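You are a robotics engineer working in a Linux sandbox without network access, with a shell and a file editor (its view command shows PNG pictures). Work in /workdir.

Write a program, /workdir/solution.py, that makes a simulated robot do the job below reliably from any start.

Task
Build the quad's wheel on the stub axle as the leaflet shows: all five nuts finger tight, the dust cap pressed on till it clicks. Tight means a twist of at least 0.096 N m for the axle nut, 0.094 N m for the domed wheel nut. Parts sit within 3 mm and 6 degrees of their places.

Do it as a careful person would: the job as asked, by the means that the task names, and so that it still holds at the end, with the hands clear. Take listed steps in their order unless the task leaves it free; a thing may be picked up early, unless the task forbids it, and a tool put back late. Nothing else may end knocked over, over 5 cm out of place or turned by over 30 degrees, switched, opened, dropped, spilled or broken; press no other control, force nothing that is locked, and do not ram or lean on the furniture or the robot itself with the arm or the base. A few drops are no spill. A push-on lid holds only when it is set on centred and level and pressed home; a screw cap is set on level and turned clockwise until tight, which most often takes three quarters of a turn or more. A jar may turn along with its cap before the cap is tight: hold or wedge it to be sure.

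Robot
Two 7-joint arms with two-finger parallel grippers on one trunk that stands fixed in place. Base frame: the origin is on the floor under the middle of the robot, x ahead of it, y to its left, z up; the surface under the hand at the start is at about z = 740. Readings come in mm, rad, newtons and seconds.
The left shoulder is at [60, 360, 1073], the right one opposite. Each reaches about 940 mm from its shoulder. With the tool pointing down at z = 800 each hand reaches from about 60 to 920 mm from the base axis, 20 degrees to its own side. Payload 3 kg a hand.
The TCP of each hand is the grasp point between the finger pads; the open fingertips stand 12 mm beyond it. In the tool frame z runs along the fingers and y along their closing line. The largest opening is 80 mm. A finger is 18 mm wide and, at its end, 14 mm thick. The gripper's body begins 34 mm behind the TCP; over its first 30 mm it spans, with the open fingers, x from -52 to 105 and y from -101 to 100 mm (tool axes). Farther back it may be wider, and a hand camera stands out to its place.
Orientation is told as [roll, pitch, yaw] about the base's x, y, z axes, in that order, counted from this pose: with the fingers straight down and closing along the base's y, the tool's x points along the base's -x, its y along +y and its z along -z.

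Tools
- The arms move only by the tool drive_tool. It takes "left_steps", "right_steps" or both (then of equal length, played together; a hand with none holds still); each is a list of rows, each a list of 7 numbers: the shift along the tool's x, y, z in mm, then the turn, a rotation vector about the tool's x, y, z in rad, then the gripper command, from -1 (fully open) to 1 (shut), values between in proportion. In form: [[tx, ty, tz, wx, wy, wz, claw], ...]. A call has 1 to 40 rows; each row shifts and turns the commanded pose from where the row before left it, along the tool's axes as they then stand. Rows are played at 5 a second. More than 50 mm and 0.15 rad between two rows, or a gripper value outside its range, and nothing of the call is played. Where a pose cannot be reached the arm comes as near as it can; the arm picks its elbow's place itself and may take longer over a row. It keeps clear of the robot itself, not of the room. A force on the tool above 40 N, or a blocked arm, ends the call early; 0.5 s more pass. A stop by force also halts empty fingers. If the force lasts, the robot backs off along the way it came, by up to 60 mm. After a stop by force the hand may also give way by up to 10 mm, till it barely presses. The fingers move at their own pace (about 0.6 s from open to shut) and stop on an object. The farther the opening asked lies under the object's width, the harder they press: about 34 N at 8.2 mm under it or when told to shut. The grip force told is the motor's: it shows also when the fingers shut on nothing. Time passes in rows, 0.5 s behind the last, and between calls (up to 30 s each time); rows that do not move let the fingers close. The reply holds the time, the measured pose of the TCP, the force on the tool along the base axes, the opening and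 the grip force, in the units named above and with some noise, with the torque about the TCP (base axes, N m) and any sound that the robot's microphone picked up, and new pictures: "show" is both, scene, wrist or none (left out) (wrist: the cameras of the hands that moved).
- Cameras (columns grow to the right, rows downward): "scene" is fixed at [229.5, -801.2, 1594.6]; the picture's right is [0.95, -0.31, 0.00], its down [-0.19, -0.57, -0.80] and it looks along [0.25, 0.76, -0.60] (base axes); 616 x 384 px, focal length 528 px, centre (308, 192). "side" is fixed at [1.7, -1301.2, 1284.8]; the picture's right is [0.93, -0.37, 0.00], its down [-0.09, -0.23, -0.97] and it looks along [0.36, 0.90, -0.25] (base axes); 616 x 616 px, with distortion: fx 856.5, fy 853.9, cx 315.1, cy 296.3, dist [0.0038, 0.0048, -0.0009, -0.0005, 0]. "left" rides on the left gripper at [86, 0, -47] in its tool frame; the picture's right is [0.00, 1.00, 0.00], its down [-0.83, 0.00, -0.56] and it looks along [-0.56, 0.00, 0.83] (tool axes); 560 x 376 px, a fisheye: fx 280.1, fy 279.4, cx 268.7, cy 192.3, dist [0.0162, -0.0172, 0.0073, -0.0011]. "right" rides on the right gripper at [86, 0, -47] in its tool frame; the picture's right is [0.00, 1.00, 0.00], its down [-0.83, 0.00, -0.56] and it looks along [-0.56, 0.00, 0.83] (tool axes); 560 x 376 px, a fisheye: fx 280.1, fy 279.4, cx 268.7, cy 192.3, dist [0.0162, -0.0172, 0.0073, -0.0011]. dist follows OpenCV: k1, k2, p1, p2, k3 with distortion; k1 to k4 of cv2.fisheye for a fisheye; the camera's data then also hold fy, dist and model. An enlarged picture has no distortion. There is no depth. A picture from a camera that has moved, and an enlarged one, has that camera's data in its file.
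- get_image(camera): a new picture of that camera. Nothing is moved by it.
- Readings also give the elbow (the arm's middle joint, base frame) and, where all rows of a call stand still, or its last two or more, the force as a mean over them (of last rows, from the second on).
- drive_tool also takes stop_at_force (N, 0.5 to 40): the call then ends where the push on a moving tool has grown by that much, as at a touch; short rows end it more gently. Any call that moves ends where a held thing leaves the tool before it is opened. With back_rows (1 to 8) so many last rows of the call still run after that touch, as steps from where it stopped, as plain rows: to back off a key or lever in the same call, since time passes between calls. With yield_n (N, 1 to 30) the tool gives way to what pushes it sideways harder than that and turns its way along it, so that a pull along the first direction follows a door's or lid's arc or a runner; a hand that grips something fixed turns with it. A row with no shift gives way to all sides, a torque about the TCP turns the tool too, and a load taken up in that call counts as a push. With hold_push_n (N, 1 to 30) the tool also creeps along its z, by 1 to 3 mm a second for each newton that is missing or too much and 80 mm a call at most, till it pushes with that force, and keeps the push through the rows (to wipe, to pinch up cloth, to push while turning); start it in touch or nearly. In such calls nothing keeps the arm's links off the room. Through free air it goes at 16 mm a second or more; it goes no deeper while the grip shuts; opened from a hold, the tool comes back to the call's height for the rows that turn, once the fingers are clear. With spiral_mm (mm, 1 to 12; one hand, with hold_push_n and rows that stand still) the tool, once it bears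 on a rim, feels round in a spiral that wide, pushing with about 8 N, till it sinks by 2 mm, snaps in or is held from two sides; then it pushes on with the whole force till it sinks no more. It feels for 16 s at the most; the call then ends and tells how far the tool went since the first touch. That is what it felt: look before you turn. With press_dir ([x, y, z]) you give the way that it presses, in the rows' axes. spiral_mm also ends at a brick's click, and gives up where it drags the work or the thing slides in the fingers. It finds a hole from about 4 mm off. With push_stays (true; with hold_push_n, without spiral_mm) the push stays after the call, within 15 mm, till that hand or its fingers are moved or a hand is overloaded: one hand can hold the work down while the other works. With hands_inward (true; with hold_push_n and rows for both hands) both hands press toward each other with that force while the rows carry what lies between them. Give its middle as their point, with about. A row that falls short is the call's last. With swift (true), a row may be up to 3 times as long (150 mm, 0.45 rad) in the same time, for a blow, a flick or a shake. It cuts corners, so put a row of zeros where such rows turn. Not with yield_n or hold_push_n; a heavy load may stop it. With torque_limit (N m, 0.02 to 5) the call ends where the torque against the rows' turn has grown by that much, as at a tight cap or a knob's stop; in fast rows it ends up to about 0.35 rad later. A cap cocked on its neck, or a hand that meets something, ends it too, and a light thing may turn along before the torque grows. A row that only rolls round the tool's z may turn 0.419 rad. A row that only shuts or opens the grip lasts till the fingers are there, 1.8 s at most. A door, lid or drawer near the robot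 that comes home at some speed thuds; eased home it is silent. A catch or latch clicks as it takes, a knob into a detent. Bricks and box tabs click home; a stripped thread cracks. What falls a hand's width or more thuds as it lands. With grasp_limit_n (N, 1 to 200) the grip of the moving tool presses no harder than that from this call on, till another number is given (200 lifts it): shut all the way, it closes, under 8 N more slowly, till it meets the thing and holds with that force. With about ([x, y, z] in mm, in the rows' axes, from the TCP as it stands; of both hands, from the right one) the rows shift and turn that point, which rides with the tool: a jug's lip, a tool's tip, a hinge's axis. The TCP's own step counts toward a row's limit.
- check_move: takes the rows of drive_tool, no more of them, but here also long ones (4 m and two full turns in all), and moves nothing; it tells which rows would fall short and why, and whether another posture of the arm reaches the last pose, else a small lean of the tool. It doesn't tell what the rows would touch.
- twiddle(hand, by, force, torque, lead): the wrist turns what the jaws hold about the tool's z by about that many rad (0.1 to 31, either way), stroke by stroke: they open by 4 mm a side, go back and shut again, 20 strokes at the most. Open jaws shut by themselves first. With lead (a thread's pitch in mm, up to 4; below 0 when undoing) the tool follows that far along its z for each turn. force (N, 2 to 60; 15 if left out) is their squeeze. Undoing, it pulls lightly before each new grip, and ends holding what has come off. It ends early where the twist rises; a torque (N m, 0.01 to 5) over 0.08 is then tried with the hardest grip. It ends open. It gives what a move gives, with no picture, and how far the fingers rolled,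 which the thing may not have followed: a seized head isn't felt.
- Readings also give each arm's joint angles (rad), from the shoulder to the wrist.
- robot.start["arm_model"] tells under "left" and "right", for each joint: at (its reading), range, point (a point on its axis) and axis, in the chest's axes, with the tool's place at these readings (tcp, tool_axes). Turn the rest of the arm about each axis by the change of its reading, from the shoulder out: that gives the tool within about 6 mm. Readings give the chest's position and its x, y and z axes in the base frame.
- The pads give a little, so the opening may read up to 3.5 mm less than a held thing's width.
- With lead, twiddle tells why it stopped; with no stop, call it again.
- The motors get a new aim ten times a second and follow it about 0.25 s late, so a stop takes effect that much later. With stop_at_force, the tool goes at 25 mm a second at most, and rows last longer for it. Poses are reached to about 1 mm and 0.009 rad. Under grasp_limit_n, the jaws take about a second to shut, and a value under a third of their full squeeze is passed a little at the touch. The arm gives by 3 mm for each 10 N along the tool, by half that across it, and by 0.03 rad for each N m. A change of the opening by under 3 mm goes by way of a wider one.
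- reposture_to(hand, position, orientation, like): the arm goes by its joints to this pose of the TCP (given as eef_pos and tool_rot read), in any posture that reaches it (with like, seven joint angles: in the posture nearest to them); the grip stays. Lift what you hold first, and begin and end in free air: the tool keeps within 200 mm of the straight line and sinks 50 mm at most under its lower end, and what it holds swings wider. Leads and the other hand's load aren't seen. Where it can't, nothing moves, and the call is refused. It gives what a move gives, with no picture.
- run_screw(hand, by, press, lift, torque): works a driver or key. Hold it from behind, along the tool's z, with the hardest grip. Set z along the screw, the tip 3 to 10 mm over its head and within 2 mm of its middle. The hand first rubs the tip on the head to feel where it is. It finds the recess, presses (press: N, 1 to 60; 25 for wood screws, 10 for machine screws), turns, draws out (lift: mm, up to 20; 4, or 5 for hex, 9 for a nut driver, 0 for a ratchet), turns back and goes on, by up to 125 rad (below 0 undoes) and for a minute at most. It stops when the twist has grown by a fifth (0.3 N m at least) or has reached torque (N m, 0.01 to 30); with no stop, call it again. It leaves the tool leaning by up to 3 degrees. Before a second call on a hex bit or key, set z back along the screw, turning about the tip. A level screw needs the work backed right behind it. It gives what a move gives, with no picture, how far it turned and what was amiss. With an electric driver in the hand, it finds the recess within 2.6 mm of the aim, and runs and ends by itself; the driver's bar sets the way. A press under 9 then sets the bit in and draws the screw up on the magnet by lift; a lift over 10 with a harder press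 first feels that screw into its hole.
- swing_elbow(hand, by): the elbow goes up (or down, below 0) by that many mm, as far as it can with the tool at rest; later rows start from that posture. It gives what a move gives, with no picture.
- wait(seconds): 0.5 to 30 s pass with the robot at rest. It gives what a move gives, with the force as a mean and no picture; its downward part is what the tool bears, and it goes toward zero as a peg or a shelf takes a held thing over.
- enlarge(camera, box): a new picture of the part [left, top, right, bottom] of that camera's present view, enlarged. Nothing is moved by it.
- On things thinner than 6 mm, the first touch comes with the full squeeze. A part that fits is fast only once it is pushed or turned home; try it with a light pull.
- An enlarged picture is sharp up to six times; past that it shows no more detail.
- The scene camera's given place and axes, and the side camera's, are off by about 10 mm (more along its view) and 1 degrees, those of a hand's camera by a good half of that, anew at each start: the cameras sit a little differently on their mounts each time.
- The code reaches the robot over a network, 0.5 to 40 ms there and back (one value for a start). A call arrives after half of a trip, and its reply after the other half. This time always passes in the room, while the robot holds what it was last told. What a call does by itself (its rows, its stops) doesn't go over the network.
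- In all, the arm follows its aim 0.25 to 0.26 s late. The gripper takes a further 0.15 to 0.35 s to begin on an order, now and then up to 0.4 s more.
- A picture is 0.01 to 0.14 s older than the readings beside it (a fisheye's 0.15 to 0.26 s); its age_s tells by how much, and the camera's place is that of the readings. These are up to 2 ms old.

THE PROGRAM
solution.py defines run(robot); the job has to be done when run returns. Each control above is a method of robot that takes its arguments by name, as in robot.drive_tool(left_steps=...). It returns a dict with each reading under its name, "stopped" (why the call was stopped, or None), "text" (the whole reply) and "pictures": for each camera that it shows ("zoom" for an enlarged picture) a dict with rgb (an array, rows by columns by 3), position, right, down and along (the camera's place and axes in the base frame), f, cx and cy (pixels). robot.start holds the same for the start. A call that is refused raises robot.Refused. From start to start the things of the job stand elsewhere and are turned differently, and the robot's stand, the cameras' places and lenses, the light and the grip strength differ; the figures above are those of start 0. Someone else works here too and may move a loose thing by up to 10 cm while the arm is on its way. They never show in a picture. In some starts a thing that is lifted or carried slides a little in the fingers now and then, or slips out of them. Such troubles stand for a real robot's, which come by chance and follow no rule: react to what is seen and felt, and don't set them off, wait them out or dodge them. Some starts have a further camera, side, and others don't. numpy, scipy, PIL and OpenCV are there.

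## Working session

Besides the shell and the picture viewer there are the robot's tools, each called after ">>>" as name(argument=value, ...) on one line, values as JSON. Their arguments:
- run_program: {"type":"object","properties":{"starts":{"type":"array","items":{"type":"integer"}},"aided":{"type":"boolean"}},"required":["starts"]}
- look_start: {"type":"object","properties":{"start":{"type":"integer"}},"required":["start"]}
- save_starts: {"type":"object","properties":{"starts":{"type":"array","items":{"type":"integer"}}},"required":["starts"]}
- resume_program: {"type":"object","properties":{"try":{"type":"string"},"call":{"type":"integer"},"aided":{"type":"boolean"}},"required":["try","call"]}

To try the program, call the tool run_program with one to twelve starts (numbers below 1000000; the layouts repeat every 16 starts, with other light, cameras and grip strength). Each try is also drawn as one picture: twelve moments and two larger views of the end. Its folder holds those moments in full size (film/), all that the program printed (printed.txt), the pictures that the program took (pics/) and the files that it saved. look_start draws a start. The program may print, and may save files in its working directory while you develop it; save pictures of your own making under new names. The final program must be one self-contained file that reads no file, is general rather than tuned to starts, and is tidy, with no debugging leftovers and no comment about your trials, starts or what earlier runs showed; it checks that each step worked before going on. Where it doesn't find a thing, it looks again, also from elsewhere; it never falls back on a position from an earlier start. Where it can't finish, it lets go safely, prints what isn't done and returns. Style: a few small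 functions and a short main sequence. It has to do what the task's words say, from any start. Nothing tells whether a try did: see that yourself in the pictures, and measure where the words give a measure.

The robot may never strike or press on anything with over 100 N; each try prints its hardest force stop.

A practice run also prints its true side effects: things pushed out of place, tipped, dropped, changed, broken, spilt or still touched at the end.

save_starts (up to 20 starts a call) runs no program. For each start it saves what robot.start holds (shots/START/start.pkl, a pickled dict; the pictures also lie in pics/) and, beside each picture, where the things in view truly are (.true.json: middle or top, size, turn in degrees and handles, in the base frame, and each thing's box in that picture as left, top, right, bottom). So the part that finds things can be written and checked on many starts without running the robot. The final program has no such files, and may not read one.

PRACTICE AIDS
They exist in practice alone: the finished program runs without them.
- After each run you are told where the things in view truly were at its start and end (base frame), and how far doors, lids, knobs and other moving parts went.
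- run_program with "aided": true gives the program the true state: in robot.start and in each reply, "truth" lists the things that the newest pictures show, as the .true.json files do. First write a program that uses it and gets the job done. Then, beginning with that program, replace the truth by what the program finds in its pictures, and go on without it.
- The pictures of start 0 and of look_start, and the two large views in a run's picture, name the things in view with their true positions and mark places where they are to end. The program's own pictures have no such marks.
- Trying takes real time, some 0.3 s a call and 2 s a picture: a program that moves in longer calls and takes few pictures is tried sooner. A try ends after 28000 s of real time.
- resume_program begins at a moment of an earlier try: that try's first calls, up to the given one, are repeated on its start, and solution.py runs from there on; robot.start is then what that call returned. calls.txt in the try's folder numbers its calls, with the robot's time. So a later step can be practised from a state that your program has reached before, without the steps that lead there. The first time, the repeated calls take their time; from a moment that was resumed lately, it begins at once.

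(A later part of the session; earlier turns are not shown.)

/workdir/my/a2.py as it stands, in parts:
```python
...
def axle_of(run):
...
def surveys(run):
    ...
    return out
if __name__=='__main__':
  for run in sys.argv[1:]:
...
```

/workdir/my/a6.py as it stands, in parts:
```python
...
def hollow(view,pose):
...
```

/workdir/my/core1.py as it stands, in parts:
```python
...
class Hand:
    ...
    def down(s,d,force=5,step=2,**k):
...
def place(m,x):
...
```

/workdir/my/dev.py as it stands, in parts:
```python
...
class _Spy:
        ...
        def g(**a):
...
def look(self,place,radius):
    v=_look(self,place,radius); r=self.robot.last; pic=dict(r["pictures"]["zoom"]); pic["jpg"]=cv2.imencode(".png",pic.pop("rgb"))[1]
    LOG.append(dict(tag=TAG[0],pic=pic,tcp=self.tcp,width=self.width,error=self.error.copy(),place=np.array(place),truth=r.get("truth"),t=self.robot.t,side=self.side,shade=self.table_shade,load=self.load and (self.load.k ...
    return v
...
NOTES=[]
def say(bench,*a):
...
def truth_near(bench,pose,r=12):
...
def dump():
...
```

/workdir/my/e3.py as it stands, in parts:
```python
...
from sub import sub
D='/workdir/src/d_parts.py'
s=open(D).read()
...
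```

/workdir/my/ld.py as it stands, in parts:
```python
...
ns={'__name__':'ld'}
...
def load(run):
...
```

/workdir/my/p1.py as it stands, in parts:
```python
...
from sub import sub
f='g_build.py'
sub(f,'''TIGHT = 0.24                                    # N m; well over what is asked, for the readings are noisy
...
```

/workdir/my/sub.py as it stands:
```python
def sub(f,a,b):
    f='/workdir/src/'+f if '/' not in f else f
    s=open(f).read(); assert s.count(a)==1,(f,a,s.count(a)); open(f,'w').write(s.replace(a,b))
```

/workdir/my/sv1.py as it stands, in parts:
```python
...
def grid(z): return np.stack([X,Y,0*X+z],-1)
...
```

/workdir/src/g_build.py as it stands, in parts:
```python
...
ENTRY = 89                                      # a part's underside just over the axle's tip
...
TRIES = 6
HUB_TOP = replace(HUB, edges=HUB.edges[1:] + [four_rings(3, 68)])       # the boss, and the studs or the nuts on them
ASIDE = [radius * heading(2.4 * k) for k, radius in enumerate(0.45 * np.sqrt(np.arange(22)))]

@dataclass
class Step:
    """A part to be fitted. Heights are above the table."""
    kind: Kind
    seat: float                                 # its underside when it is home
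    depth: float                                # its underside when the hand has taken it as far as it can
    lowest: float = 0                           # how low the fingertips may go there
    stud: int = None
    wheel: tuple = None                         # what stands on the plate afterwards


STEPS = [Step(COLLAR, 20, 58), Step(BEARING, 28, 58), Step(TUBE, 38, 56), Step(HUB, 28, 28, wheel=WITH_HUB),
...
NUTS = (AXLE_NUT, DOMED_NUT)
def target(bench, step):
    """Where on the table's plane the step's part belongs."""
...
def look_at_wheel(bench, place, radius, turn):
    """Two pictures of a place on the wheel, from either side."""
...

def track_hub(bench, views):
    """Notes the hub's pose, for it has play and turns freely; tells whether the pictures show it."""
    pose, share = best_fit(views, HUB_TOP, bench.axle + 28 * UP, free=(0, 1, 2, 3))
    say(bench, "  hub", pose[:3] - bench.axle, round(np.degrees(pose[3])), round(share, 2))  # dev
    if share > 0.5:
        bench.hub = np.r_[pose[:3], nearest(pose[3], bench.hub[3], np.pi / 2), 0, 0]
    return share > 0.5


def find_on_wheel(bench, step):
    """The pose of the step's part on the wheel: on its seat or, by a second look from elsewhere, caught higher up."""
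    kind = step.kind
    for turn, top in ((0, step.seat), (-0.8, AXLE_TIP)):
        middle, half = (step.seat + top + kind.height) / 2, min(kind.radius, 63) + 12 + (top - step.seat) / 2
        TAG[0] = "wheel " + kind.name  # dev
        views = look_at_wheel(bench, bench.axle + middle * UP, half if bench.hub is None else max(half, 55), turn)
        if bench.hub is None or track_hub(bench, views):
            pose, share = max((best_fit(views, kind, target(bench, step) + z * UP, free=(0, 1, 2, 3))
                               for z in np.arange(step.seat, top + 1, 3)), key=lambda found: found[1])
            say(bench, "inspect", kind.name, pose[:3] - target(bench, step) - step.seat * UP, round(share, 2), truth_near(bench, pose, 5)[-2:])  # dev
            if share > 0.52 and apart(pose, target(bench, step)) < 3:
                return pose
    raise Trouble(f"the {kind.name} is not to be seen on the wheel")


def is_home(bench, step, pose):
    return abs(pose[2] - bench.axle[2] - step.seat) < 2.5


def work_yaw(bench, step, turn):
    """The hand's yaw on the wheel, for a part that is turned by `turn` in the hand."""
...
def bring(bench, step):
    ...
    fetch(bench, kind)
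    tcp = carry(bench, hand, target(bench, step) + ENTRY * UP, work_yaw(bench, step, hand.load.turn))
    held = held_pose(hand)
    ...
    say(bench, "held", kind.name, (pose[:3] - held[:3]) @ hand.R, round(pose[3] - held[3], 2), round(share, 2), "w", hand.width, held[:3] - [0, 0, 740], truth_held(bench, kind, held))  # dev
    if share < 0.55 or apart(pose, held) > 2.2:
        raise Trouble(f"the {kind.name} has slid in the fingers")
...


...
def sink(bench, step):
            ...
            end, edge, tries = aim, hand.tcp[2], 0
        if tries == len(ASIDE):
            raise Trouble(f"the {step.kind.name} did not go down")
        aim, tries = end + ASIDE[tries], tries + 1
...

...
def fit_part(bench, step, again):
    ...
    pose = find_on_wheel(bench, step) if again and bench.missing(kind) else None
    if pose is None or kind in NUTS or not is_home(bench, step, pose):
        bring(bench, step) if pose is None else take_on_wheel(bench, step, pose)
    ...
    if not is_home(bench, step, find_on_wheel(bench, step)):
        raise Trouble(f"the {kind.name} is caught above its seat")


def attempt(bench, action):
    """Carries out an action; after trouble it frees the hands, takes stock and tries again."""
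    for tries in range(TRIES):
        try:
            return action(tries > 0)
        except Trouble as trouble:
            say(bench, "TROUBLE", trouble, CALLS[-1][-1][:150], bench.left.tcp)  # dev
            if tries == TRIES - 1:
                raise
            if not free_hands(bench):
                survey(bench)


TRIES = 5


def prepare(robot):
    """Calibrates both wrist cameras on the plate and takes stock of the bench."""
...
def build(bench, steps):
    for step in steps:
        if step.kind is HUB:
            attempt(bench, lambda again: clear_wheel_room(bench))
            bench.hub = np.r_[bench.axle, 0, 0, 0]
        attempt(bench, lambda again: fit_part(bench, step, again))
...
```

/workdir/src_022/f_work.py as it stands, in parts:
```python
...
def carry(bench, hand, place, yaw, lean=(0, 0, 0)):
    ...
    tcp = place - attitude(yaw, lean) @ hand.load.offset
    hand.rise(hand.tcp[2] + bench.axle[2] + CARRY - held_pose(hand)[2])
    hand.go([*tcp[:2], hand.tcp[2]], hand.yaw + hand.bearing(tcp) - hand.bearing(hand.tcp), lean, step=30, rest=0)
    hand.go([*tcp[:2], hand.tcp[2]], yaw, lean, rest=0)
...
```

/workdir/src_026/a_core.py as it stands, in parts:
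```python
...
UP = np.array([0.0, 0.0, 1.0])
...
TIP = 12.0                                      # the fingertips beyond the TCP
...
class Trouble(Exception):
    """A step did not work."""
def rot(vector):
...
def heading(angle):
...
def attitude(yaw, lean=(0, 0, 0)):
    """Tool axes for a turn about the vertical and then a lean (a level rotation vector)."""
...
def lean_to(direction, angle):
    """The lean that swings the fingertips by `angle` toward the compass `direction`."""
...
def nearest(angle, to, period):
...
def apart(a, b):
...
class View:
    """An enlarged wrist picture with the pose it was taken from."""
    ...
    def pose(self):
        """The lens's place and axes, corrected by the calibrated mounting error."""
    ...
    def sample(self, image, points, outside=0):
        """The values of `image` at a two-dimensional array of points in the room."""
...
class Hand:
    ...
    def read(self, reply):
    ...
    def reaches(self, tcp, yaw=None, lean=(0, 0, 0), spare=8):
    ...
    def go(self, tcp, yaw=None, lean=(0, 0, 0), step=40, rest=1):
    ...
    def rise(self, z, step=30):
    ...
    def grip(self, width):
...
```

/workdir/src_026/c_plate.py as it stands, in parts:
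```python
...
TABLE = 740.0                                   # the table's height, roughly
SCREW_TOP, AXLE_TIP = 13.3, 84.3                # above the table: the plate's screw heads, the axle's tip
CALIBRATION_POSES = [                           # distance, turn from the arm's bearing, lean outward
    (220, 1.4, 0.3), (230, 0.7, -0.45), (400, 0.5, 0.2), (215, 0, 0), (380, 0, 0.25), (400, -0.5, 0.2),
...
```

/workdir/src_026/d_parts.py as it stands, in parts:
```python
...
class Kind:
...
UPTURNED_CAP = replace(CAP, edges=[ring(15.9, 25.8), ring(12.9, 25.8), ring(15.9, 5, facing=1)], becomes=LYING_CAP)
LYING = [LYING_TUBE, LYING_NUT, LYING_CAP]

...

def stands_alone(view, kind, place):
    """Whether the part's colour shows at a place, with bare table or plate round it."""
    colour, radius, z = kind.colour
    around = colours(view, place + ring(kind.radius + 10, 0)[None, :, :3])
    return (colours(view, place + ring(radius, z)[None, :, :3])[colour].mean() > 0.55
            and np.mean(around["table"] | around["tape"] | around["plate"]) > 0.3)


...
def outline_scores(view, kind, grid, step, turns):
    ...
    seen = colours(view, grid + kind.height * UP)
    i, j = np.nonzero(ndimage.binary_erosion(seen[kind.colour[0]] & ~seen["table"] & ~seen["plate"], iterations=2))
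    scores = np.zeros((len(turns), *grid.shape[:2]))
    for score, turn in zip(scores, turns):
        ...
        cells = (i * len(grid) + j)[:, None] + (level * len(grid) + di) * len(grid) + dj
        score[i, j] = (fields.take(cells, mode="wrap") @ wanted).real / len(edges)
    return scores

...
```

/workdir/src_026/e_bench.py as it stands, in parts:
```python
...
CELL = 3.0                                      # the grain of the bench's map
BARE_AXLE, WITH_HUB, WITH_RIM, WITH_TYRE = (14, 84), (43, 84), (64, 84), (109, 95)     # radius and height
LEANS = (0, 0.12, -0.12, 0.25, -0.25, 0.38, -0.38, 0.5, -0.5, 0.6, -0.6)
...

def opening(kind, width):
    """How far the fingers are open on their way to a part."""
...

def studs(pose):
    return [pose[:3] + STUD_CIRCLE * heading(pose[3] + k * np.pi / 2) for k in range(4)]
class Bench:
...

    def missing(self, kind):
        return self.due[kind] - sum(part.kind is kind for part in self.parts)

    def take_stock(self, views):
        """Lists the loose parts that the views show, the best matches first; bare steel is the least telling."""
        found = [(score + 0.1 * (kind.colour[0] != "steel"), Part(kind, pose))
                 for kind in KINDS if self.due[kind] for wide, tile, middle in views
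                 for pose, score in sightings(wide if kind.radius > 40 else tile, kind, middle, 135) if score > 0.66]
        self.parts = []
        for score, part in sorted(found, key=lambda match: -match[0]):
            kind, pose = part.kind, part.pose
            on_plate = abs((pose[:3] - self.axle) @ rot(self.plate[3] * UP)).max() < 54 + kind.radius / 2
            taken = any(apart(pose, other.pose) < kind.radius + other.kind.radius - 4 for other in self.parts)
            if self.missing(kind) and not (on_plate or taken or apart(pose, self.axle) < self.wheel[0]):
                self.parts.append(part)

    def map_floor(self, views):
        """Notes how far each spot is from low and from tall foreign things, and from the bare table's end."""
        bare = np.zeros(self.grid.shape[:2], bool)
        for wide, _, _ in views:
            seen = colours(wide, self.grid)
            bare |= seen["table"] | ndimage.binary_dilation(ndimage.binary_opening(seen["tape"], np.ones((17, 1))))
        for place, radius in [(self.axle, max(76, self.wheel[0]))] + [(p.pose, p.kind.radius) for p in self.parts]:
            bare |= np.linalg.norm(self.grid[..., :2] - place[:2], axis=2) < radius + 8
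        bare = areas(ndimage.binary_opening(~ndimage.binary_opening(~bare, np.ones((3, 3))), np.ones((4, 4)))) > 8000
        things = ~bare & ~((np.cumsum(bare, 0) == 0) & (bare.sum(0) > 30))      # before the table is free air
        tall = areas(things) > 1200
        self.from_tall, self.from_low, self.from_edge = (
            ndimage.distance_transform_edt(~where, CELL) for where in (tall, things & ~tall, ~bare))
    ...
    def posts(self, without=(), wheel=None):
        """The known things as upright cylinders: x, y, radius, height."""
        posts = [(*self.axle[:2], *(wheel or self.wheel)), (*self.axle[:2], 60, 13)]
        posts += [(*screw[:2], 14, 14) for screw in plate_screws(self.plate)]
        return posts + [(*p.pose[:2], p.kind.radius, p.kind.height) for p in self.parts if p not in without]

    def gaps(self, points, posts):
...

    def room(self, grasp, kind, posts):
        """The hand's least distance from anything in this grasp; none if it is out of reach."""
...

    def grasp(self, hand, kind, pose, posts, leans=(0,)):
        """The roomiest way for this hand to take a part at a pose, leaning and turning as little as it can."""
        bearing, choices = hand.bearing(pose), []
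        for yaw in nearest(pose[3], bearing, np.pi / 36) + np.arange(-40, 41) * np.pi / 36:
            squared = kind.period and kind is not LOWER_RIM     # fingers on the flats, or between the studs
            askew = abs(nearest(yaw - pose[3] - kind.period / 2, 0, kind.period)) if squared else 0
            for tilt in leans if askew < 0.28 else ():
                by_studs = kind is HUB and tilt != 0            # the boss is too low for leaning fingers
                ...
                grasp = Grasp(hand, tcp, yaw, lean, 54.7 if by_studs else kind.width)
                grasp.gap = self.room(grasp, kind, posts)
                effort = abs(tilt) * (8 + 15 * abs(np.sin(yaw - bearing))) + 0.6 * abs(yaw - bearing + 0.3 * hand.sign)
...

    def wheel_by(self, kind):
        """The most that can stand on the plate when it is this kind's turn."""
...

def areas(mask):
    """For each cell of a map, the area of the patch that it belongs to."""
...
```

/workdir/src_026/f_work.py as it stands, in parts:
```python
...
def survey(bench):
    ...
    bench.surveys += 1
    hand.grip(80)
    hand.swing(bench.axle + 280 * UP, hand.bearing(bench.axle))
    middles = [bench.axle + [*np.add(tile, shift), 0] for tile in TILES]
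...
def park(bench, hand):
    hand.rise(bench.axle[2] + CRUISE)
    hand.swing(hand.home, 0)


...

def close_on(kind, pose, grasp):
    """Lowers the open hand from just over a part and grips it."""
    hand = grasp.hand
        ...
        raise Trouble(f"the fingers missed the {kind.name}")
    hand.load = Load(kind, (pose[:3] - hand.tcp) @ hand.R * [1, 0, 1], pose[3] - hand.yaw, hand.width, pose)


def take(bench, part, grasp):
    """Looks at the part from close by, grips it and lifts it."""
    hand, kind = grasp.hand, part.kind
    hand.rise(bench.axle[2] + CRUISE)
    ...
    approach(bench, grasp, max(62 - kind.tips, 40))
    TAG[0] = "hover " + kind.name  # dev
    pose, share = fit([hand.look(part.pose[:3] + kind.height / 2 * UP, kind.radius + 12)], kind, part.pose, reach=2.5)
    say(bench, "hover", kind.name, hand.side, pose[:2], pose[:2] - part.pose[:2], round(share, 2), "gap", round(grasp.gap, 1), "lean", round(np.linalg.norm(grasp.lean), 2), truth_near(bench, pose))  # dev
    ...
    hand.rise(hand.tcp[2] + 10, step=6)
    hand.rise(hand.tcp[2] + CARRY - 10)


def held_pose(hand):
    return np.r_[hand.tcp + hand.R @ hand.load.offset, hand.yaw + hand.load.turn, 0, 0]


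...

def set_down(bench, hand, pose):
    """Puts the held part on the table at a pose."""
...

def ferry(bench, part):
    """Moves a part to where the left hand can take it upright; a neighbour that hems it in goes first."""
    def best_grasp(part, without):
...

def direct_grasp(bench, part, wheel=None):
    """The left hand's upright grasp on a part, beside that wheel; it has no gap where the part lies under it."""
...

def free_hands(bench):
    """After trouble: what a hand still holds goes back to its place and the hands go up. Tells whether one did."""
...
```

View /workdir/my/m1.png

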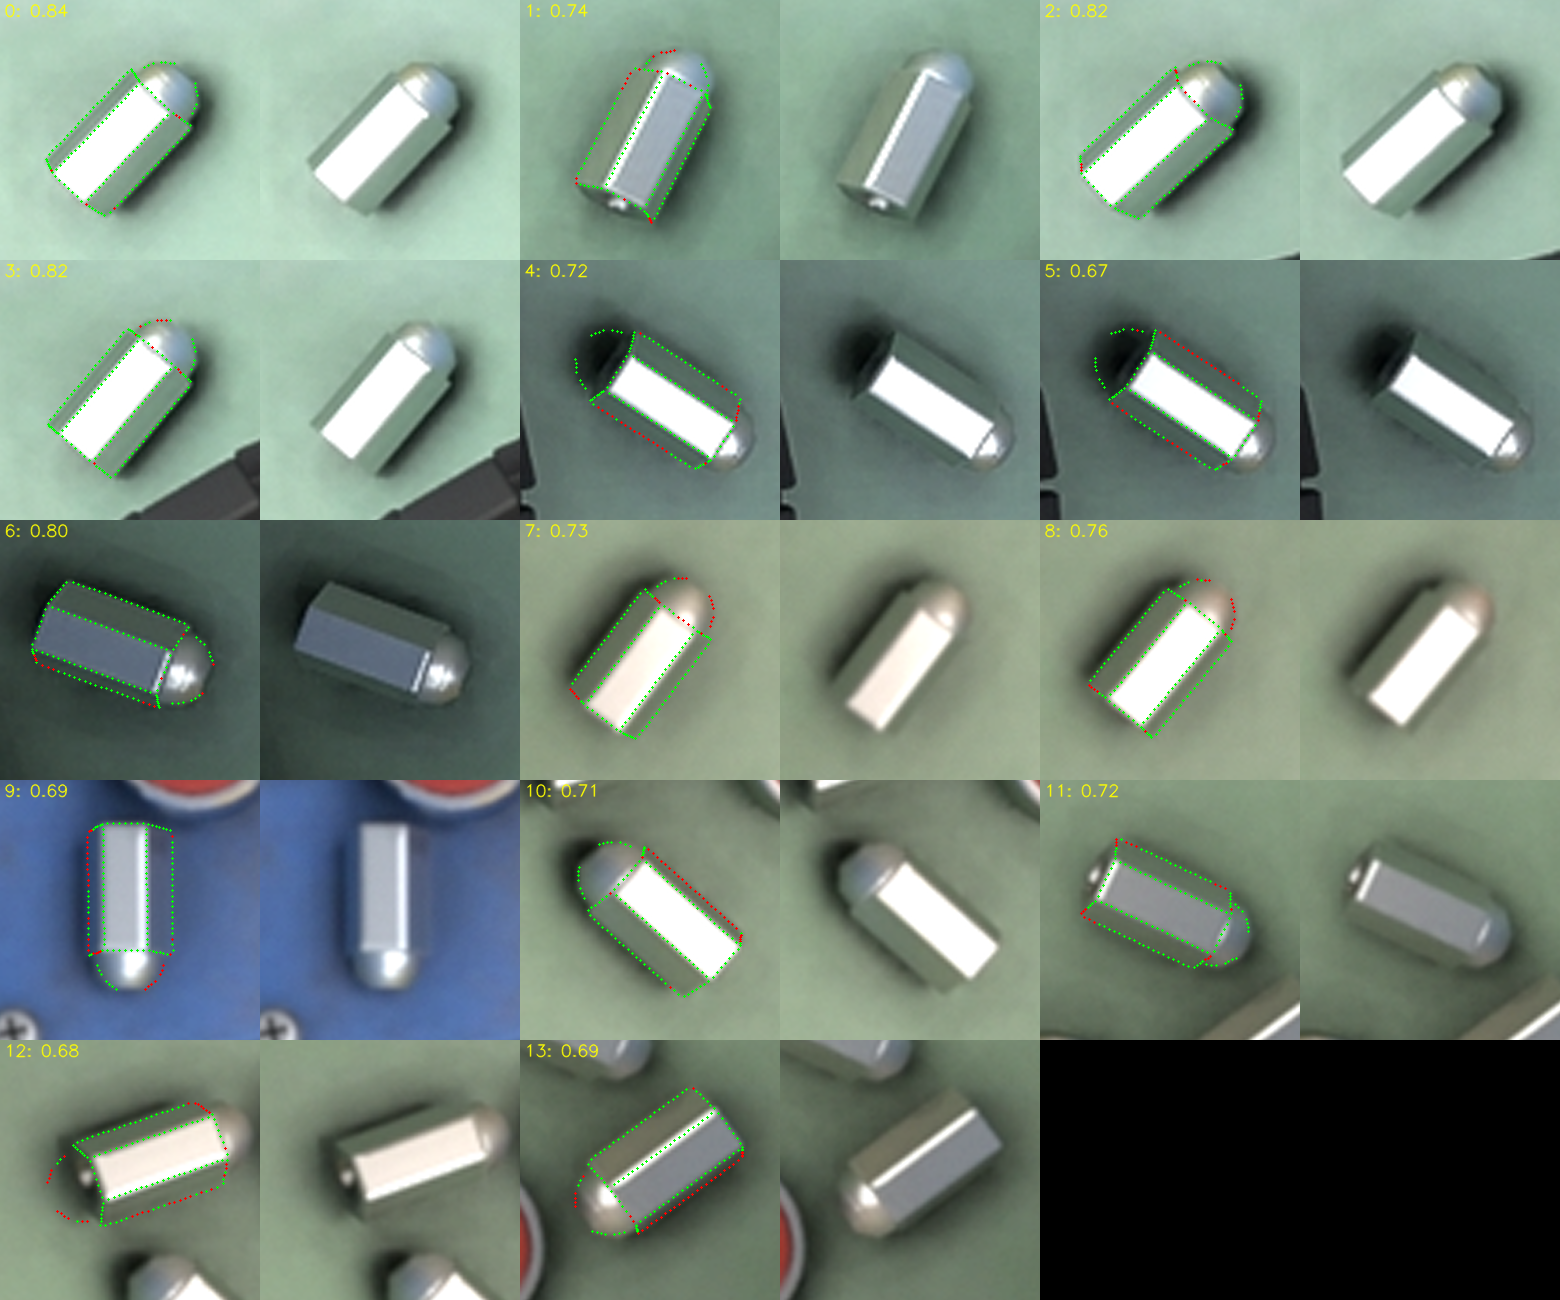

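```bash
cd /workdir && cat > my/p2.py <<'EOF'
import sys; sys.path.insert(0,'/workdir/my')
from sub import sub
f='d_parts.py'
sub(f,'''    i, j = np.nonzero(ndimage.binary_erosion(seen[kind.colour[0]] & ~seen["table"] & ~seen["plate"], iterations=2))
''','''    solid = seen[kind.colour[0]] & ~seen["table"] & ~seen["plate"]
    lit = ndimage.uniform_filter(1.0 * (solid & (seen["black"] == (kind is LYING_CAP))), 4)     # no mere shadow
    i, j = np.nonzero(ndimage.binary_erosion(solid, iterations=2))
''')
sub(f,'''        score[i, j] = (fields.take(cells, mode="wrap") @ wanted).real / len(edges)
''','''        crown = np.round((kind.becomes.height / 2 - 3.5) * heading(turn - np.pi / 2) / step) @ (len(grid), 1, 0)
        score[i, j] = (0.85 * (fields.take(cells, mode="wrap") @ wanted).real / len(edges)
                       + 0.15 * lit.take(i * len(grid) + j + int(crown), mode="wrap"))
''')
sub(f,'''def stands_alone(view, kind, place):
    """Whether the part's colour shows at a place, with bare table or plate round it."""
    colour, radius, z = kind.colour
    around = colours(view, place + ring(kind.radius + 10, 0)[None, :, :3])
    return (colours(view, place + ring(radius, z)[None, :, :3])[colour].mean() > 0.55
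            and np.mean(around["table"] | around["tape"] | around["plate"]) > 0.3)
''','''def colour_share(view, kind, place):
    """How much of the part's colour shows where it should, if the part is at this place."""
    colour, radius, z = kind.colour
    return colours(view, place + ring(radius, z)[None, :, :3])[colour].mean()


def stands_alone(view, kind, place):
    """Whether the part's colour shows at a place, with bare table or plate round it."""
    around = colours(view, place + ring(kind.radius + 10, 0)[None, :, :3])
    return colour_share(view, kind, place) > 0.55 and np.mean(around["table"] | around["tape"] | around["plate"]) > 0.3


def is_hollow(view, place):
    """Whether the cap at this place shows its dark inside within a lighter rim."""
    rim, inside = (view.sample(view.log, place + ring(radius, CAP.height)[None, :, :3]).mean() for radius in (14.4, 11))
    return rim - inside > 0.27
''')
EOF
python3 my/p2.py && cd my && cat > a8.py <<'EOF'
from a2 import *
from ov import overlay
ims=[];lab=[]
for k,(d,p,s) in enumerate(pickle.load(open('lying.pkl','rb'))):
    t=View.__new__(View); t.__dict__=d; DBG.clear()
    F=sightings(t,LYING_NUT,p[:3],14); i=np.argmax([f[1] for f in F]); pose,share=F[i]
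    print(k,len(F),round(s,2),round(share,2),np.array(DBG[i]),round(np.degrees(nearest(pose[3]-p[3],0,2*np.pi))),[(round(f[1],2),round(np.degrees(nearest(f[0][3]-pose[3],0,2*np.pi)))) for f in F])
EOF
python3 a8.py
```

```text
0 1 0.84 0.86 [0.66 0.97] 0 [(np.float64(0.86), 0)]
1 1 0.74 0.77 [0.56 0.87] 0 [(np.float64(0.77), 0)]
2 1 0.82 0.85 [0.65 0.94] 0 [(np.float64(0.85), 0)]
3 1 0.82 0.84 [0.66 0.93] 0 [(np.float64(0.84), 0)]
4 1 0.72 0.68 [0.52 0.76] -180 [(np.float64(0.68), 0)]
5 1 0.67 0.63 [0.52 0.68] -180 [(np.float64(0.63), 0)]
6 1 0.8 0.82 [0.63 0.91] 0 [(np.float64(0.82), 0)]
7 1 0.73 0.76 [0.59 0.85] 0 [(np.float64(0.76), 0)]
8 1 0.76 0.8 [0.61 0.89] 0 [(np.float64(0.8), 0)]
9 2 0.69 0.71 [0.59 0.78] 0 [(np.float64(0.71), 0), (np.float64(0.37), -168)]
10 2 0.71 0.74 [0.62 0.8 ] 0 [(np.float64(0.74), 0), (np.float64(0.48), 154)]
11 1 0.72 0.75 [0.51 0.88] 0 [(np.float64(0.75), 0)]
12 1 0.68 0.69 [0.57 0.76] -180 [(np.float64(0.69), 0)]
13 1 0.69 0.78 [0.61 0.86] 3 [(np.float64(0.78), 0)]
```

```bash
cd /workdir && cat > my/p3.py <<'EOF'
import sys; sys.path.insert(0,'/workdir/my')
from sub import sub
def between(f,a,b,new):
    f='/workdir/src/'+f; s=open(f).read(); i=s.index(a); j=s.index(b,i) if b else len(s); open(f,'w').write(s[:i]+new+s[j:])
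sub('c_plate.py','''SCREW_TOP, AXLE_TIP = 13.3, 84.3                # above the table: the plate's screw heads, the axle's tip
''','''PLATE_TOP, SCREW_TOP, AXLE_TIP = 10.0, 13.3, 84.3       # heights above the table
''')
f='e_bench.py'
sub(f,'BARE_AXLE, WITH_HUB, WITH_RIM, WITH_TYRE = (14, 84),','BARE_AXLE, WITH_HUB, WITH_RIM, WITH_TYRE = (9, 84),')
between(f,'@dataclass\nclass Load:','@dataclass\nclass Grasp','')
sub(f,'''def opening(kind, width):''','''@dataclass
class Load:
    """A part in a hand."""
    kind: Kind
    offset: np.ndarray                          # its underside's middle, in tool axes
    width: float
    origin: np.ndarray                          # its pose when it was taken
    grasp: Grasp


def opening(kind, width):''')
between(f,'    def missing(self, kind):','    def map_floor(','''    def missing(self, kind):
        return self.due[kind] - sum(part.kind.upright() is kind for part in self.parts)

    def has_place(self, part):
        """Whether a part can be where it seems: on the plate or beside it, and clear of the wheel and the others."""
        pose, radius = part.pose, part.kind.upright().radius
        out = abs((pose[:3] - self.axle) @ rot(self.plate[3] * UP))[:2].max()
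        on_plate = pose[2] > self.axle[2] + PLATE_TOP / 2
        return ((out < 54 if on_plate else out > 54 + radius / 2)
                and apart(pose, self.axle) > self.wheel[0] + on_plate * (radius + 4)
                and all(apart(pose, other.pose) > radius + other.kind.upright().radius - 4 for other in self.parts))

    def take_stock(self, views):
        """Lists the loose parts, the best matches first. What is then missing is sought on the plate, and lying."""
        table = [(wide, tile, middle, 135) for wide, tile, middle in views]
        plate = [(wide, tile, self.axle + PLATE_TOP * UP, 54) for wide, tile, middle in views
                 if apart(middle, self.axle) < 180]
        self.parts = []
        for kinds, patches, least in ((STANDING, table, 0.66), (STANDING, plate, 0.7), (LYING, table + plate, 0.62)):
            found = [(score + credit(kind), Part(kind, pose))
                     for kind in kinds if self.missing(kind.upright()) for wide, tile, middle, half in patches
                     for pose, score in sightings(wide if kind.radius > 40 else tile, kind, middle, half)
                     if score > least and (kind is not UPTURNED_CAP or is_hollow(tile, pose[:3]))]
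            for _, part in sorted(found, key=lambda match: -match[0]):
                if self.missing(part.kind.upright()) and self.has_place(part):
                    self.parts.append(part)

''')
sub(f,'''def studs(pose):''','''def credit(kind):
    """What speaks for a match beside its edges: a colour other than bare steel, and the cap's hollow."""
    return 0.1 * (kind.colour[0] != "steel") + 0.2 * (kind is UPTURNED_CAP)


def studs(pose):''')
sub('d_parts.py','LYING = [LYING_TUBE, LYING_NUT, LYING_CAP]','STANDING, LYING = KINDS + [UPTURNED_CAP], [LYING_TUBE, LYING_NUT, LYING_CAP]')
sub(f,'''        posts = [(*self.axle[:2], *(wheel or self.wheel)), (*self.axle[:2], 60, 13)]
        posts += [(*screw[:2], 14, 14) for screw in plate_screws(self.plate)]
        return posts + [(*p.pose[:2], p.kind.radius, p.kind.height) for p in self.parts if p not in without]
''','''        posts = [(*self.axle[:2], *size) for size in (wheel or self.wheel, (16, 38), (60, PLATE_TOP))]
        posts += [(*screw[:2], *size) for screw in plate_screws(self.plate) for size in ((6, SCREW_TOP), (14, PLATE_TOP))]
        return posts + [(*part.pose[:2], part.kind.radius, part.pose[2] - self.axle[2] + part.kind.height)
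                        for part in self.parts if part not in without]
''')
between(f,'    def room(self','    def grasp(self','''    def room(self, grasp, kind, pose, posts):
        """The hand's least distance from anything, in this grasp on a part; none if it is out of reach."""
        if not grasp.hand.reaches(grasp.tcp, grasp.yaw, grasp.lean):
            return -np.inf
        R, posts = attitude(grasp.yaw, grasp.lean), [post for post in posts if post[3] > pose[2] - self.axle[2] + 1]
        body, fingers = (grasp.tcp + points @ R.T for points in hand_outline(opening(kind, grasp.width), grasp.width))
        return min(self.gaps(np.vstack([body, fingers]), posts).min(), body[:, 2].min() - pose[2] - 2)

''')
sub(f,'''            squared = kind.period and kind is not LOWER_RIM     # fingers on the flats, or between the studs
            askew = abs(nearest(yaw - pose[3] - kind.period / 2, 0, kind.period)) if squared else 0
''','''            askew = abs(nearest(yaw - pose[3] - period / 2, 0, period)) if period else 0
''')
sub(f,'''        bearing, choices = hand.bearing(pose), []
''','''        bearing, choices = hand.bearing(pose), []
        period = min(kind.period, np.pi) * (kind is not LOWER_RIM)      # fingers on the flats, or between the studs
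''')
sub(f,'grasp.gap = self.room(grasp, kind, posts)','grasp.gap = self.room(grasp, kind, pose, posts)')
between(f,'    def wheel_by(','def areas(','''    def flip(self, hand, kind, pose, posts):
        """Two grasps that bring a fallen part's outer end down. Both lean outward, with half a roll between them."""
        bearing = hand.bearing(pose)
        way = nearest(pose[3] + np.pi / 2, bearing, kind.period) if kind.period else bearing
        end, lean = pose[:3] + kind.becomes.height / 2 * heading(way), lean_to(way, 0.82)
        tips = end - 11 * heading(way) + max(8.2, kind.height / 2 - 3) * UP
        first = Grasp(hand, tips - TIP * attitude(0, lean)[:, 2], way - hand.sign * np.pi, lean, kind.width)
        offset, lean = (end + kind.height / 2 * UP - first.tcp) @ attitude(first.yaw, lean), lean_to(way, 0.56)
        second = Grasp(hand, pose[:3] - attitude(way, lean) @ offset, way, lean, kind.width)
        if abs(way - bearing) < 0.25 and all(hand.reaches(g.tcp + 160 * UP, g.yaw, g.lean) for g in (first, second)):
            first.gap = min(self.room(grasp, kind, pose, posts) for grasp in (first, second))
        return first, second

    def wheel_by(self, kind):
        """The most that can stand on the plate when it is this kind's turn."""
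        late = kind.upright() in (UPPER_RIM, DOMED_NUT, CAP)
        return max(self.wheel, WITH_TYRE if late else WITH_RIM if kind is TYRE else WITH_HUB)

    def is_handy(self, hand, kind, pose, posts):
        """Whether a part at this pose can be taken upright by the left hand or, if fallen, turned by the given one."""
        if kind.becomes:
            return self.flip(hand, kind, pose, posts)[0].gap > 6
        return self.left.reaches(pose[:3] + kind.tips * UP, spare=25) and self.grasp(self.left, kind, pose, posts).gap > 9

    def free_spot(self, part, grasp):
        """A handy pose where this grasp can set the part down; one that lies is turned to point its underside out."""
        kind, hand, spots = part.kind, grasp.hand, self.grid[::3, ::3].reshape(-1, 3)
        posts = self.posts([part], self.wheel_by(kind))
        clear = np.minimum(self.gaps(spots, posts), self.lookup(self.from_edge, spots) - 15) - kind.radius
        worth = np.minimum(clear, 15 if kind.inside else 45) - 0.03 * np.linalg.norm(spots - part.pose[:3], axis=1)
        for spot in spots[clear > 5][np.argsort(-worth[clear > 5])]:
            turn = part.pose[3] + hand.bearing(spot) - hand.bearing(part.pose)
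            if kind in LYING:
                easy = part.pose[3] + hand.bearing(spot) - 0.8 * hand.sign - grasp.yaw
                turn = nearest(hand.bearing(spot) - np.pi / 2, easy, kind.period)
            pose = np.r_[spot, turn, 0, 0]
            if (apart(spot, part.pose) > 40 and self.room(grasp.moved(part.pose, pose), kind, pose, self.posts([part])) > 6
                    and self.is_handy(hand, kind, pose, posts)):
                return pose
        raise Trouble(f"there is no free spot for the {kind.name}")


''')

f='f_work.py'
sub(f,'''    hand.grip(80)
    hand.swing(bench.axle + 280''','''    hand.rise(bench.axle[2] + CRUISE)
    hand.grip(80)
    hand.swing(bench.axle + 280''')
sub(f,'''    hand.load = Load(kind, (pose[:3] - hand.tcp) @ hand.R * [1, 0, 1], pose[3] - hand.yaw, hand.width, pose)
''','''    hand.load = Load(kind, (pose[:3] - hand.tcp) @ hand.R * [1, 0, 1], hand.width, pose, grasp)


def look_closely(hand, part):
    """The part's pose in a picture from close by."""
    kind = part.kind
    TAG[0] = "hover " + kind.name  # dev
    view = hand.look(part.pose[:3] + kind.height / 2 * UP, kind.radius + 12)
    pose, share = fit([view], kind, part.pose, reach=2.5)
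    if share < 0.75:
        pose, share = max([(pose, share)] + [fit([view], kind, part.pose + np.r_[3.5 * heading(k), 0, 0, 0])
                                             for k in np.arange(6) * np.pi / 3], key=lambda found: found[1])
    NOTES.append(f"{hand.robot.t:.0f} hover {kind.name} {'fallen' if kind.becomes else ''} {hand.side} {pose[:3]} {(pose - part.pose)[[0, 1, 3]]} {share:.2f} lean {np.linalg.norm(hand.lean):.2f}")  # dev
    if share < 0.62:
        raise Trouble(f"the {kind.name} is no longer where it was seen")
    return pose
''')
between(f,'''    TAG[0] = "hover " + kind.name  # dev
    pose, share = fit([hand.look''','    close_on(kind, pose, grasp)\n    bench.parts.remove','''    pose = look_closely(hand, part)
    grasp = grasp.moved(part.pose, pose)
    hand.go([*grasp.tcp[:2], pose[2] + TIP + max(kind.height + 6, 34)], grasp.yaw, grasp.lean, step=12, rest=0)
''')
sub(f,'''    hand.rise(hand.tcp[2] + CARRY - 10)
''','''    hand.rise(hand.tcp[2] + bench.axle[2] + CARRY - held_pose(hand)[2])
''')
sub(f,'''    return np.r_[hand.tcp + hand.R @ hand.load.offset, hand.yaw + hand.load.turn, 0, 0]
''','''    load = hand.load
    return np.r_[hand.tcp + hand.R @ load.offset, load.origin[3] + hand.yaw - load.grasp.yaw, 0, 0]
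''')
between(f,'def set_down(','def ferry(','''def put_down(hand, tcp, lean):
    """Lowers the held part from on high till it touches, and lets go."""
    hand.go(tcp + 18 * UP, lean=lean, step=20)
    hand.lower(tcp - 5 * UP, 4, lean, step=2)
    release(hand)
    hand.rise(hand.tcp[2] + 30, step=12)


def set_down(bench, hand, pose):
    """Carries the held part to a pose on the bench."""
    kind, grasp = hand.load.kind, hand.load.grasp.moved(hand.load.origin, pose)
    put_down(hand, carry(bench, hand, pose[:3], grasp.yaw, grasp.lean), grasp.lean)
    bench.parts.append(Part(kind, pose))


''')
sub(f,'"""Moves a part to where the left hand can take it upright; a neighbour that hems it in goes first."""','"""Moves a part to a handy spot; a neighbour that hems it in goes first."""')
sub(f,'''    take(bench, part, grasp)
    set_down(bench, grasp.hand, spot)
''','''    say(bench, "ferry", part.kind.name, part.pose[:2], "to", spot[:2], "gap", round(grasp.gap, 1))  # dev
    take(bench, part, grasp)
    set_down(bench, grasp.hand, spot)
''')
between(f,'def direct_grasp(','def free_hands(','''def turn_over(bench, part):
    """Gives a fallen part a quarter turn toward upright; where there is no room for that, it is moved first."""
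    first, second = max((bench.flip(hand, part.kind, part.pose, bench.posts([part]))
                         for hand in (bench.left, bench.right)), key=lambda grasps: grasps[0].gap)
    if first.gap < 4:
        return ferry(bench, part)
    take(bench, part, first)
    hand, second = first.hand, second.moved(part.pose, first.hand.load.origin)
    hand.rise(bench.axle[2] + CRUISE)
    hand.go([*second.tcp[:2], hand.tcp[2]], second.yaw, second.lean)
    put_down(hand, second.tcp, second.lean)
    survey(bench)


def direct_grasp(bench, part, without, wheel):
    """The left hand's upright grasp on a part beside that wheel; it has no gap where the part lies under it."""
    grasp = bench.grasp(bench.left, part.kind, part.pose, bench.posts(without, wheel))
    grasp.gap = min(grasp.gap, apart(part.pose, bench.axle) - wheel[0] - part.kind.radius + 2)
    return grasp


def fetch(bench, kind):
    """Ends with a part of this kind upright in the left hand."""
    for _ in range(9):
        choices = [(part, direct_grasp(bench, part, [part], bench.wheel))
                   for part in bench.parts if part.kind.upright() is kind]
        if not choices:
            raise Trouble(f"no {kind.name} was found")
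        part, grasp = max(choices, key=lambda choice: (choice[0].kind is kind, choice[1].gap))
        if part.kind.becomes:
            turn_over(bench, part)
        elif grasp.gap < 4:
            ferry(bench, part)
        else:
            return take(bench, part, grasp)
    raise Trouble(f"the {kind.name} could not be brought within reach")


def make_room(bench, kind, wheel):
    """Moves aside what the wheel would cover or hem in, once a part of this kind has made it that large."""
    for _ in range(12):
        near = [part for part in bench.parts if apart(part.pose, bench.axle) < wheel[0] + part.kind.radius + 60]
        in_way = [part for part in near if part.kind is not kind and direct_grasp(bench, part, bench.parts, wheel).gap < 4]
        if not in_way:
            return
        ferry(bench, in_way[0])
    raise Trouble(f"no room could be made for the {kind.name}")


''')

f='g_build.py'
between(f,'def track_hub(','def is_home(','''def track_hub(bench, views):
    """Notes the hub's pose, for it has play and turns freely; tells whether the pictures show it."""
    pose, share = best_fit(views, HUB_TOP, bench.axle + 28 * UP, free=(0, 1, 2, 3))
    say(bench, "  hub", pose[:3] - bench.axle, round(np.degrees(pose[3])), round(share, 2))  # dev
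    if share > 0.38:
        bench.hub = np.r_[pose[:3], nearest(pose[3], bench.hub[3], np.pi / 2), 0, 0]
    return share > 0.38


def find_on_wheel(bench, step):
    """The pose of the step's part on the wheel, if any: on its seat or, by a second look, caught higher up."""
    kind = step.kind
    for turn, top in ((0, step.seat), (-0.8, AXLE_TIP)):
        middle, half = (step.seat + top + kind.height) / 2, min(kind.radius, 63) + 12 + (top - step.seat) / 2
        TAG[0] = "wheel " + kind.name  # dev
        views = look_at_wheel(bench, bench.axle + middle * UP, half if bench.hub is None else max(half, 55), turn)
        if bench.hub is None or track_hub(bench, views):
            pose, share = max((best_fit(views, kind, target(bench, step) + z * UP, free=(0, 1, 2, 3))
                               for z in np.arange(step.seat, top + 1, 3)), key=lambda found: found[1])
            coloured = max(colour_share(view, kind, pose[:3]) for view in views) > 0.35
            say(bench, "inspect", kind.name, pose[:3] - target(bench, step) - step.seat * UP, round(share, 2), coloured, truth_near(bench, pose, 5)[-2:])  # dev
            if apart(pose, target(bench, step)) < 3 and (share > 0.62 if kind in NUTS else share > 0.5 and coloured):
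                return pose
    return None


''')
sub(f,'''    return abs(pose[2] - bench.axle[2] - step.seat) < 2.5''','''    return pose is not None and abs(pose[2] - bench.axle[2] - step.seat) < 2.5''')
sub(f,'''    tcp = carry(bench, hand, target(bench, step) + ENTRY * UP, work_yaw(bench, step, hand.load.turn))''',
'''    tcp = carry(bench, hand, target(bench, step) + ENTRY * UP, work_yaw(bench, step, held_pose(hand)[3] - hand.yaw))''')
sub(f,'if share < 0.55 or apart(pose, held) > 2.2:','if share < 0.45 or apart(pose, held) > 2.2:')
sub(f,'''        if tries == len(ASIDE):
            raise''','''        if tries >= 9 and held_pose(hand)[2] < bench.axle[2] + 60:
            return                              # it is well on the axle, and will settle once it is let go
        if tries == len(ASIDE):
            raise''')
sub(f,'''    if pose is None or kind in NUTS or not is_home(bench, step, pose):''','''    if kind in NUTS or not is_home(bench, step, pose):''')
sub(f,'''is caught above its seat")''','''is not on its seat")''')
between(f,'def attempt(','def prepare(','''def attempt(bench, action):
    """Carries out an action; after trouble it frees the hands, takes stock and tries again."""
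    for tries in range(TRIES):
        try:
            if tries and not free_hands(bench):
                survey(bench)
            return action(tries > 0)
        except Trouble as trouble:
            say(bench, "TROUBLE", trouble, CALLS[-1][-1][:150], bench.left.tcp)  # dev
            if tries == TRIES - 1:
                raise


''')
sub(f,'''        if step.kind is HUB:
            attempt(bench, lambda again: clear_wheel_room(bench))
''','''        if step.wheel:
            attempt(bench, lambda again: make_room(bench, step.kind, step.wheel))
        if step.kind is HUB:
''')
EOF
python3 my/p3.py && sed -i 's/self.load.offset,self.load.turn/self.load.offset/' my/dev.py && sh mk.sh && python3 - <<'EOF'
import glob,pickle,collections
d=collections.defaultdict(list)
for f in sorted(glob.glob('/workdir/runs/*/log.pkl')):
    r=f.split('/')[3]
    if int(r[:3])<12: continue
    try: L=pickle.load(open(f,'rb'))
    except Exception as e: continue
    if isinstance(L,list) and sum(isinstance(e,dict) and e.get('tag')=='wide' for e in L)>=8: d[int(r.split('start')[1])%16].append(r)
for k in sorted(d): print(k,d[k])
EOF
```

```text
0 ['018_start0', '021_start0', '026_start0']
1 ['015_start1', '016_start1', '024_start1', '025_start1']
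2 ['022_start2']
3 ['025_start3']
6 ['015_start6', '016_start6', '024_start6', '026_start6']
8 ['015_start8', '022_start8', '025_start8']
9 ['015_start9', '024_start9', '026_start9']
12 ['016_start12', '024_start12', '025_start12']
14 ['016_start14', '026_start14']
```

```bash
cd /workdir && cat > my/pl.py <<'EOF'
from a2 import *
import time,os
def robot_for(run):
    s=int(run.split('start')[1])
    class R: start=pickle.load(open(f'/workdir/shots/{s%16}/start.pkl','rb'))
    return R
def bench_for(run,k=0):
    R=robot_for(run); L,Rh=Hand(R,'left'),Hand(R,'right'); b=Bench(L,Rh,axle_of(run)); f=f'/workdir/my/cache/{run}_{k}.pkl'
    if os.path.exists(f):
        parts,b.from_tall,b.from_low,b.from_edge=pickle.load(open(f,'rb')); b.parts=[Part((STANDING+LYING)[i],p) for i,p in parts]
    else:
        views=surveys(run)[k]; t=time.time(); b.take_stock(views); b.map_floor(views); print('stock time',round(time.time()-t,1))
        pickle.dump(([((STANDING+LYING).index(p.kind),p.pose) for p in b.parts],b.from_tall,b.from_low,b.from_edge),open(f,'wb'))
    return b
out=[]
def take(bench,part,grasp): bench.parts.remove(part); grasp.hand.load=Load(part.kind,np.zeros(3),0,part.pose,grasp); out.append([part.kind.name[-9:],grasp.hand.side[0],round(float(grasp.gap)),round(float(np.linalg.norm(grasp.lean)),2)])
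def set_down(bench,hand,pose): bench.parts.append(Part(hand.load.kind,pose)); out[-1].append(('->',(hand.load.origin[:2]-bench.axle[:2]).round().astype(int).tolist(),(pose[:2]-bench.axle[:2]).round().astype(int).tolist()))
ns.update(take=take,set_down=set_down,say=lambda *a:None)
if __name__=='__main__':
  os.makedirs('/workdir/my/cache',exist_ok=True)
  for run in sys.argv[1:]:
    b=bench_for(run); out.clear(); t=time.time(); print(run,'missing',[k.name for k in KINDS if b.missing(k)],[p.kind.name for p in b.parts if p.kind.becomes])
    try:
        for step in STEPS:
            if step.wheel: ns['make_room'](b,step.kind,step.wheel)
            ns['fetch'](b,step.kind); b.due[step.kind]-=1; b.wheel=step.wheel or b.wheel
    except Trouble as e: print('   FAIL',e)
    print('   ',round(time.time()-t,1),'s; direct gaps',[o[2] for o in out if len(o)==4])
    for o in out:
        if len(o)>4: print('      ',o)
EOF
cd my && time python3 pl.py 026_start0 025_start1 022_start2 025_start3 026_start6 025_start8 026_start9 025_start12 026_start14
```

```text
stock time 27.4
026_start0 missing [] []
    2.8 s; direct gaps [46, 28, 4, 46, 23, 12, 49, 15, 12, 34, 23, 34, 22, 11]
       ['wheel hub', 'r', 16, 0.0, ('->', [104, -327], [-141, -9])]
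       ['dust cap', 'l', 13, 0.25, ('->', [120, 33], [111, -135])]
stock time 26.3
025_start1 missing [] []
    4.5 s; direct gaps [28, 32, 13, 15, 20, 14, 22, 32, 12, 34, 37, 10, 13, 14]
       ['dust cap', 'r', 18, 0.0, ('->', [-109, -93], [-168, -99])]
       ['domed nut', 'r', 14, 0.12, ('->', [-113, -53], [-168, -27])]
       ['domed nut', 'l', 11, 0.6, ('->', [159, -308], [120, -297])]
stock time 30.7
022_start2 missing [] []
    5.0 s; direct gaps [14, 13, 50, 54, 23, 18, 36, 55, 6, 43, 34, 11, 10, 27]
       ['domed nut', 'l', 13, 0.25, ('->', [-86, -31], [-159, -63])]
       ['domed nut', 'l', 17, 0.25, ('->', [113, -69], [120, -126])]
       ['dust cap', 'r', 15, 0.0, ('->', [123, -343], [75, -288])]
stock time 34.9
025_start3 missing [] []
    7.3 s; direct gaps [20, 32, 37, 24, 26, 8, 34, 22, 15, 27, 27, 9, 37, 15]
       ['wheel hub', 'r', 15, 0.0, ('->', [115, -328], [-141, 72])]
       [' rim half', 'l', 20, 0.25, ('->', [138, -118], [-141, 36])]
       ['dust cap', 'l', 13, 0.25, ('->', [14, -118], [-114, -135])]
       ['domed nut', 'r', 14, 0.25, ('->', [-111, -45], [-168, 27])]
       ['domed nut', 'l', 13, 0.25, ('->', [19, -350], [-24, -315])]
stock time 35.5
026_start6 missing [] []
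    5.1 s; direct gaps [16, 23, 13, 48, 8, 8, 31, 20, 22, 34, 19, 12, 9, 42]
       ['wheel hub', 'l', 14, 0.25, ('->', [91, -317], [12, -288])]
       ['dust cap', 'l', 19, 0.25, ('->', [129, -33], [12, -234])]
       ['domed nut', 'l', 12, 0.0, ('->', [-48, -96], [-150, -81])]
       [' rim half', 'l', 44, 0.25, ('->', [123, -170], [66, -144])]
stock time 32.8
025_start8 missing [] []
    6.3 s; direct gaps [12, 17, 15, 42, 15, 8, 36, 50, 8, 60, 34, 25, 16, 9]
       ['ance tube', 'l', 30, 0.25, ('->', [153, 55], [93, 81])]
       ['wheel hub', 'l', 13, 0.38, ('->', [81, -312], [-150, -306])]
       ['l bearing', 'l', 13, 0.5, ('->', [161, -69], [-123, 63])]
       [' rim half', 'l', 13, 0.38, ('->', [105, -180], [-150, -306])]
       ['dust cap', 'l', 20, 0.0, ('->', [-132, -19], [-168, 27])]
       ['domed nut', 'r', 25, 0.0, ('->', [-120, -75], [-168, -63])]
stock time 34.1
026_start9 missing [] []
    6.5 s; direct gaps [12, 12, 11, 24, 15, 24, 35, 52, 24, 41, 21, 15, 12, 28]
       ['ss collar', 'l', 13, 0.38, ('->', [154, 7], [-168, -81])]
       ['wheel hub', 'l', 14, 0.25, ('->', [61, -326], [-150, 72])]
       [' rim half', 'l', 24, 0.25, ('->', [101, -170], [-105, -315])]
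       ['domed nut', 'l', 13, 0.12, ('->', [-114, -47], [-159, -72])]
       ['domed nut', 'l', 24, 0.0, ('->', [-151, -7], [-177, 27])]
       ['dust cap', 'r', 14, 0.0, ('->', [-24, -378], [-60, -342])]
stock time 28.6
025_start12 missing [] []
    3.9 s; direct gaps [28, 18, 15, 30, 17, 50, 17, 17, 13, 34, 21, 10, 18, 10]
       ['dust cap', 'l', 15, 0.0, ('->', [105, 25], [-150, 81])]
       [' rim half', 'r', 35, 0.0, ('->', [-69, -150], [-78, -189])]
       ['domed nut', 'r', 14, 0.25, ('->', [-102, -59], [-159, -63])]
       ['domed nut', 'r', 4, 0.5, ('->', [154, -332], [120, -261])]
stock time 26.1
026_start14 missing [] []
    3.4 s; direct gaps [18, 28, 14, 15, 19, 15, 34, 14, 29, 31, 21, 18, 10, 11]
       ['ance tube', 'l', 15, 0.25, ('->', [144, -16], [-42, -117])]
       ['wheel hub', 'l', 8, 0.6, ('->', [96, -304], [3, -306])]
       ['dust cap', 'l', 19, 0.0, ('->', [-108, -31], [-159, -63])]
       ['domed nut', 'l', 12, 0.12, ('->', [-122, 24], [-150, 81])]
real	6m4.964s
user	5m49.386s
sys	0m15.102s
```

```bash
cd /workdir/my && cat > pr.py <<'EOF'
from pl import *
import cProfile,pstats
run='025_start1'; R=robot_for(run); b=Bench(Hand(R,'left'),Hand(R,'right'),axle_of(run)); views=surveys(run)[0]
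cProfile.run('b.take_stock(views); b.map_floor(views)','/tmp/p'); pstats.Stats('/tmp/p').sort_stats('cumtime').print_stats(18)
print(views[0][1].rgb.shape)
EOF
python3 pr.py | cut -c1-150 | tail -28
```

```text
         2683504 function calls (2679386 primitive calls) in 27.857 seconds

   Ordered by: cumulative time
   List reduced from 259 to 18 due to restriction <18>

   ncalls  tottime  percall  cumtime  percall filename:lineno(function)
        1    0.000    0.000   27.857   27.857 {built-in method builtins.exec}
        1    0.000    0.000   27.857   27.857 <string>:1(<module>)
        1    0.002    0.002   26.861   26.861 /workdir/src/e_bench.py:95(take_stock)
       88    0.267    0.003   26.856    0.305 /workdir/src/d_parts.py:231(sightings)
      196    0.003    0.000   15.025    0.077 /workdir/src/d_parts.py:225(best_fit)
 4380/285    0.011    0.000   15.021    0.053 {built-in method builtins.max}
     1015    0.016    0.000   15.016    0.015 /workdir/src/d_parts.py:228(<genexpr>)
      819    1.279    0.002   15.000    0.018 /workdir/src/d_parts.py:141(fit)
     8190    0.024    0.000   12.007    0.001 /workdir/src/d_parts.py:145(<genexpr>)
     4095    0.626    0.000   11.983    0.003 /workdir/src/d_parts.py:129(edge_misses)
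       88    0.484    0.005    7.628    0.087 /workdir/src/d_parts.py:192(ring_scores)
    40992    3.048    0.000    5.712    0.000 /workdir/src/a_core.py:74(project)
     4095    2.866    0.001    4.416    0.001 /workdir/src/d_parts.py:98(showing)
      176    0.759    0.004    4.052    0.023 /workdir/src/d_parts.py:185(edge_field)
    49182    1.707    0.000    3.341    0.000 /workdir/src/a_core.py:69(pose)
     4095    0.821    0.000    3.243    0.001 /workdir/src/d_parts.py:114(nearby_edges)
     1564    0.244    0.000    2.790    0.002 /workdir/src/d_parts.py:154(colours)


(560, 560, 3)
```

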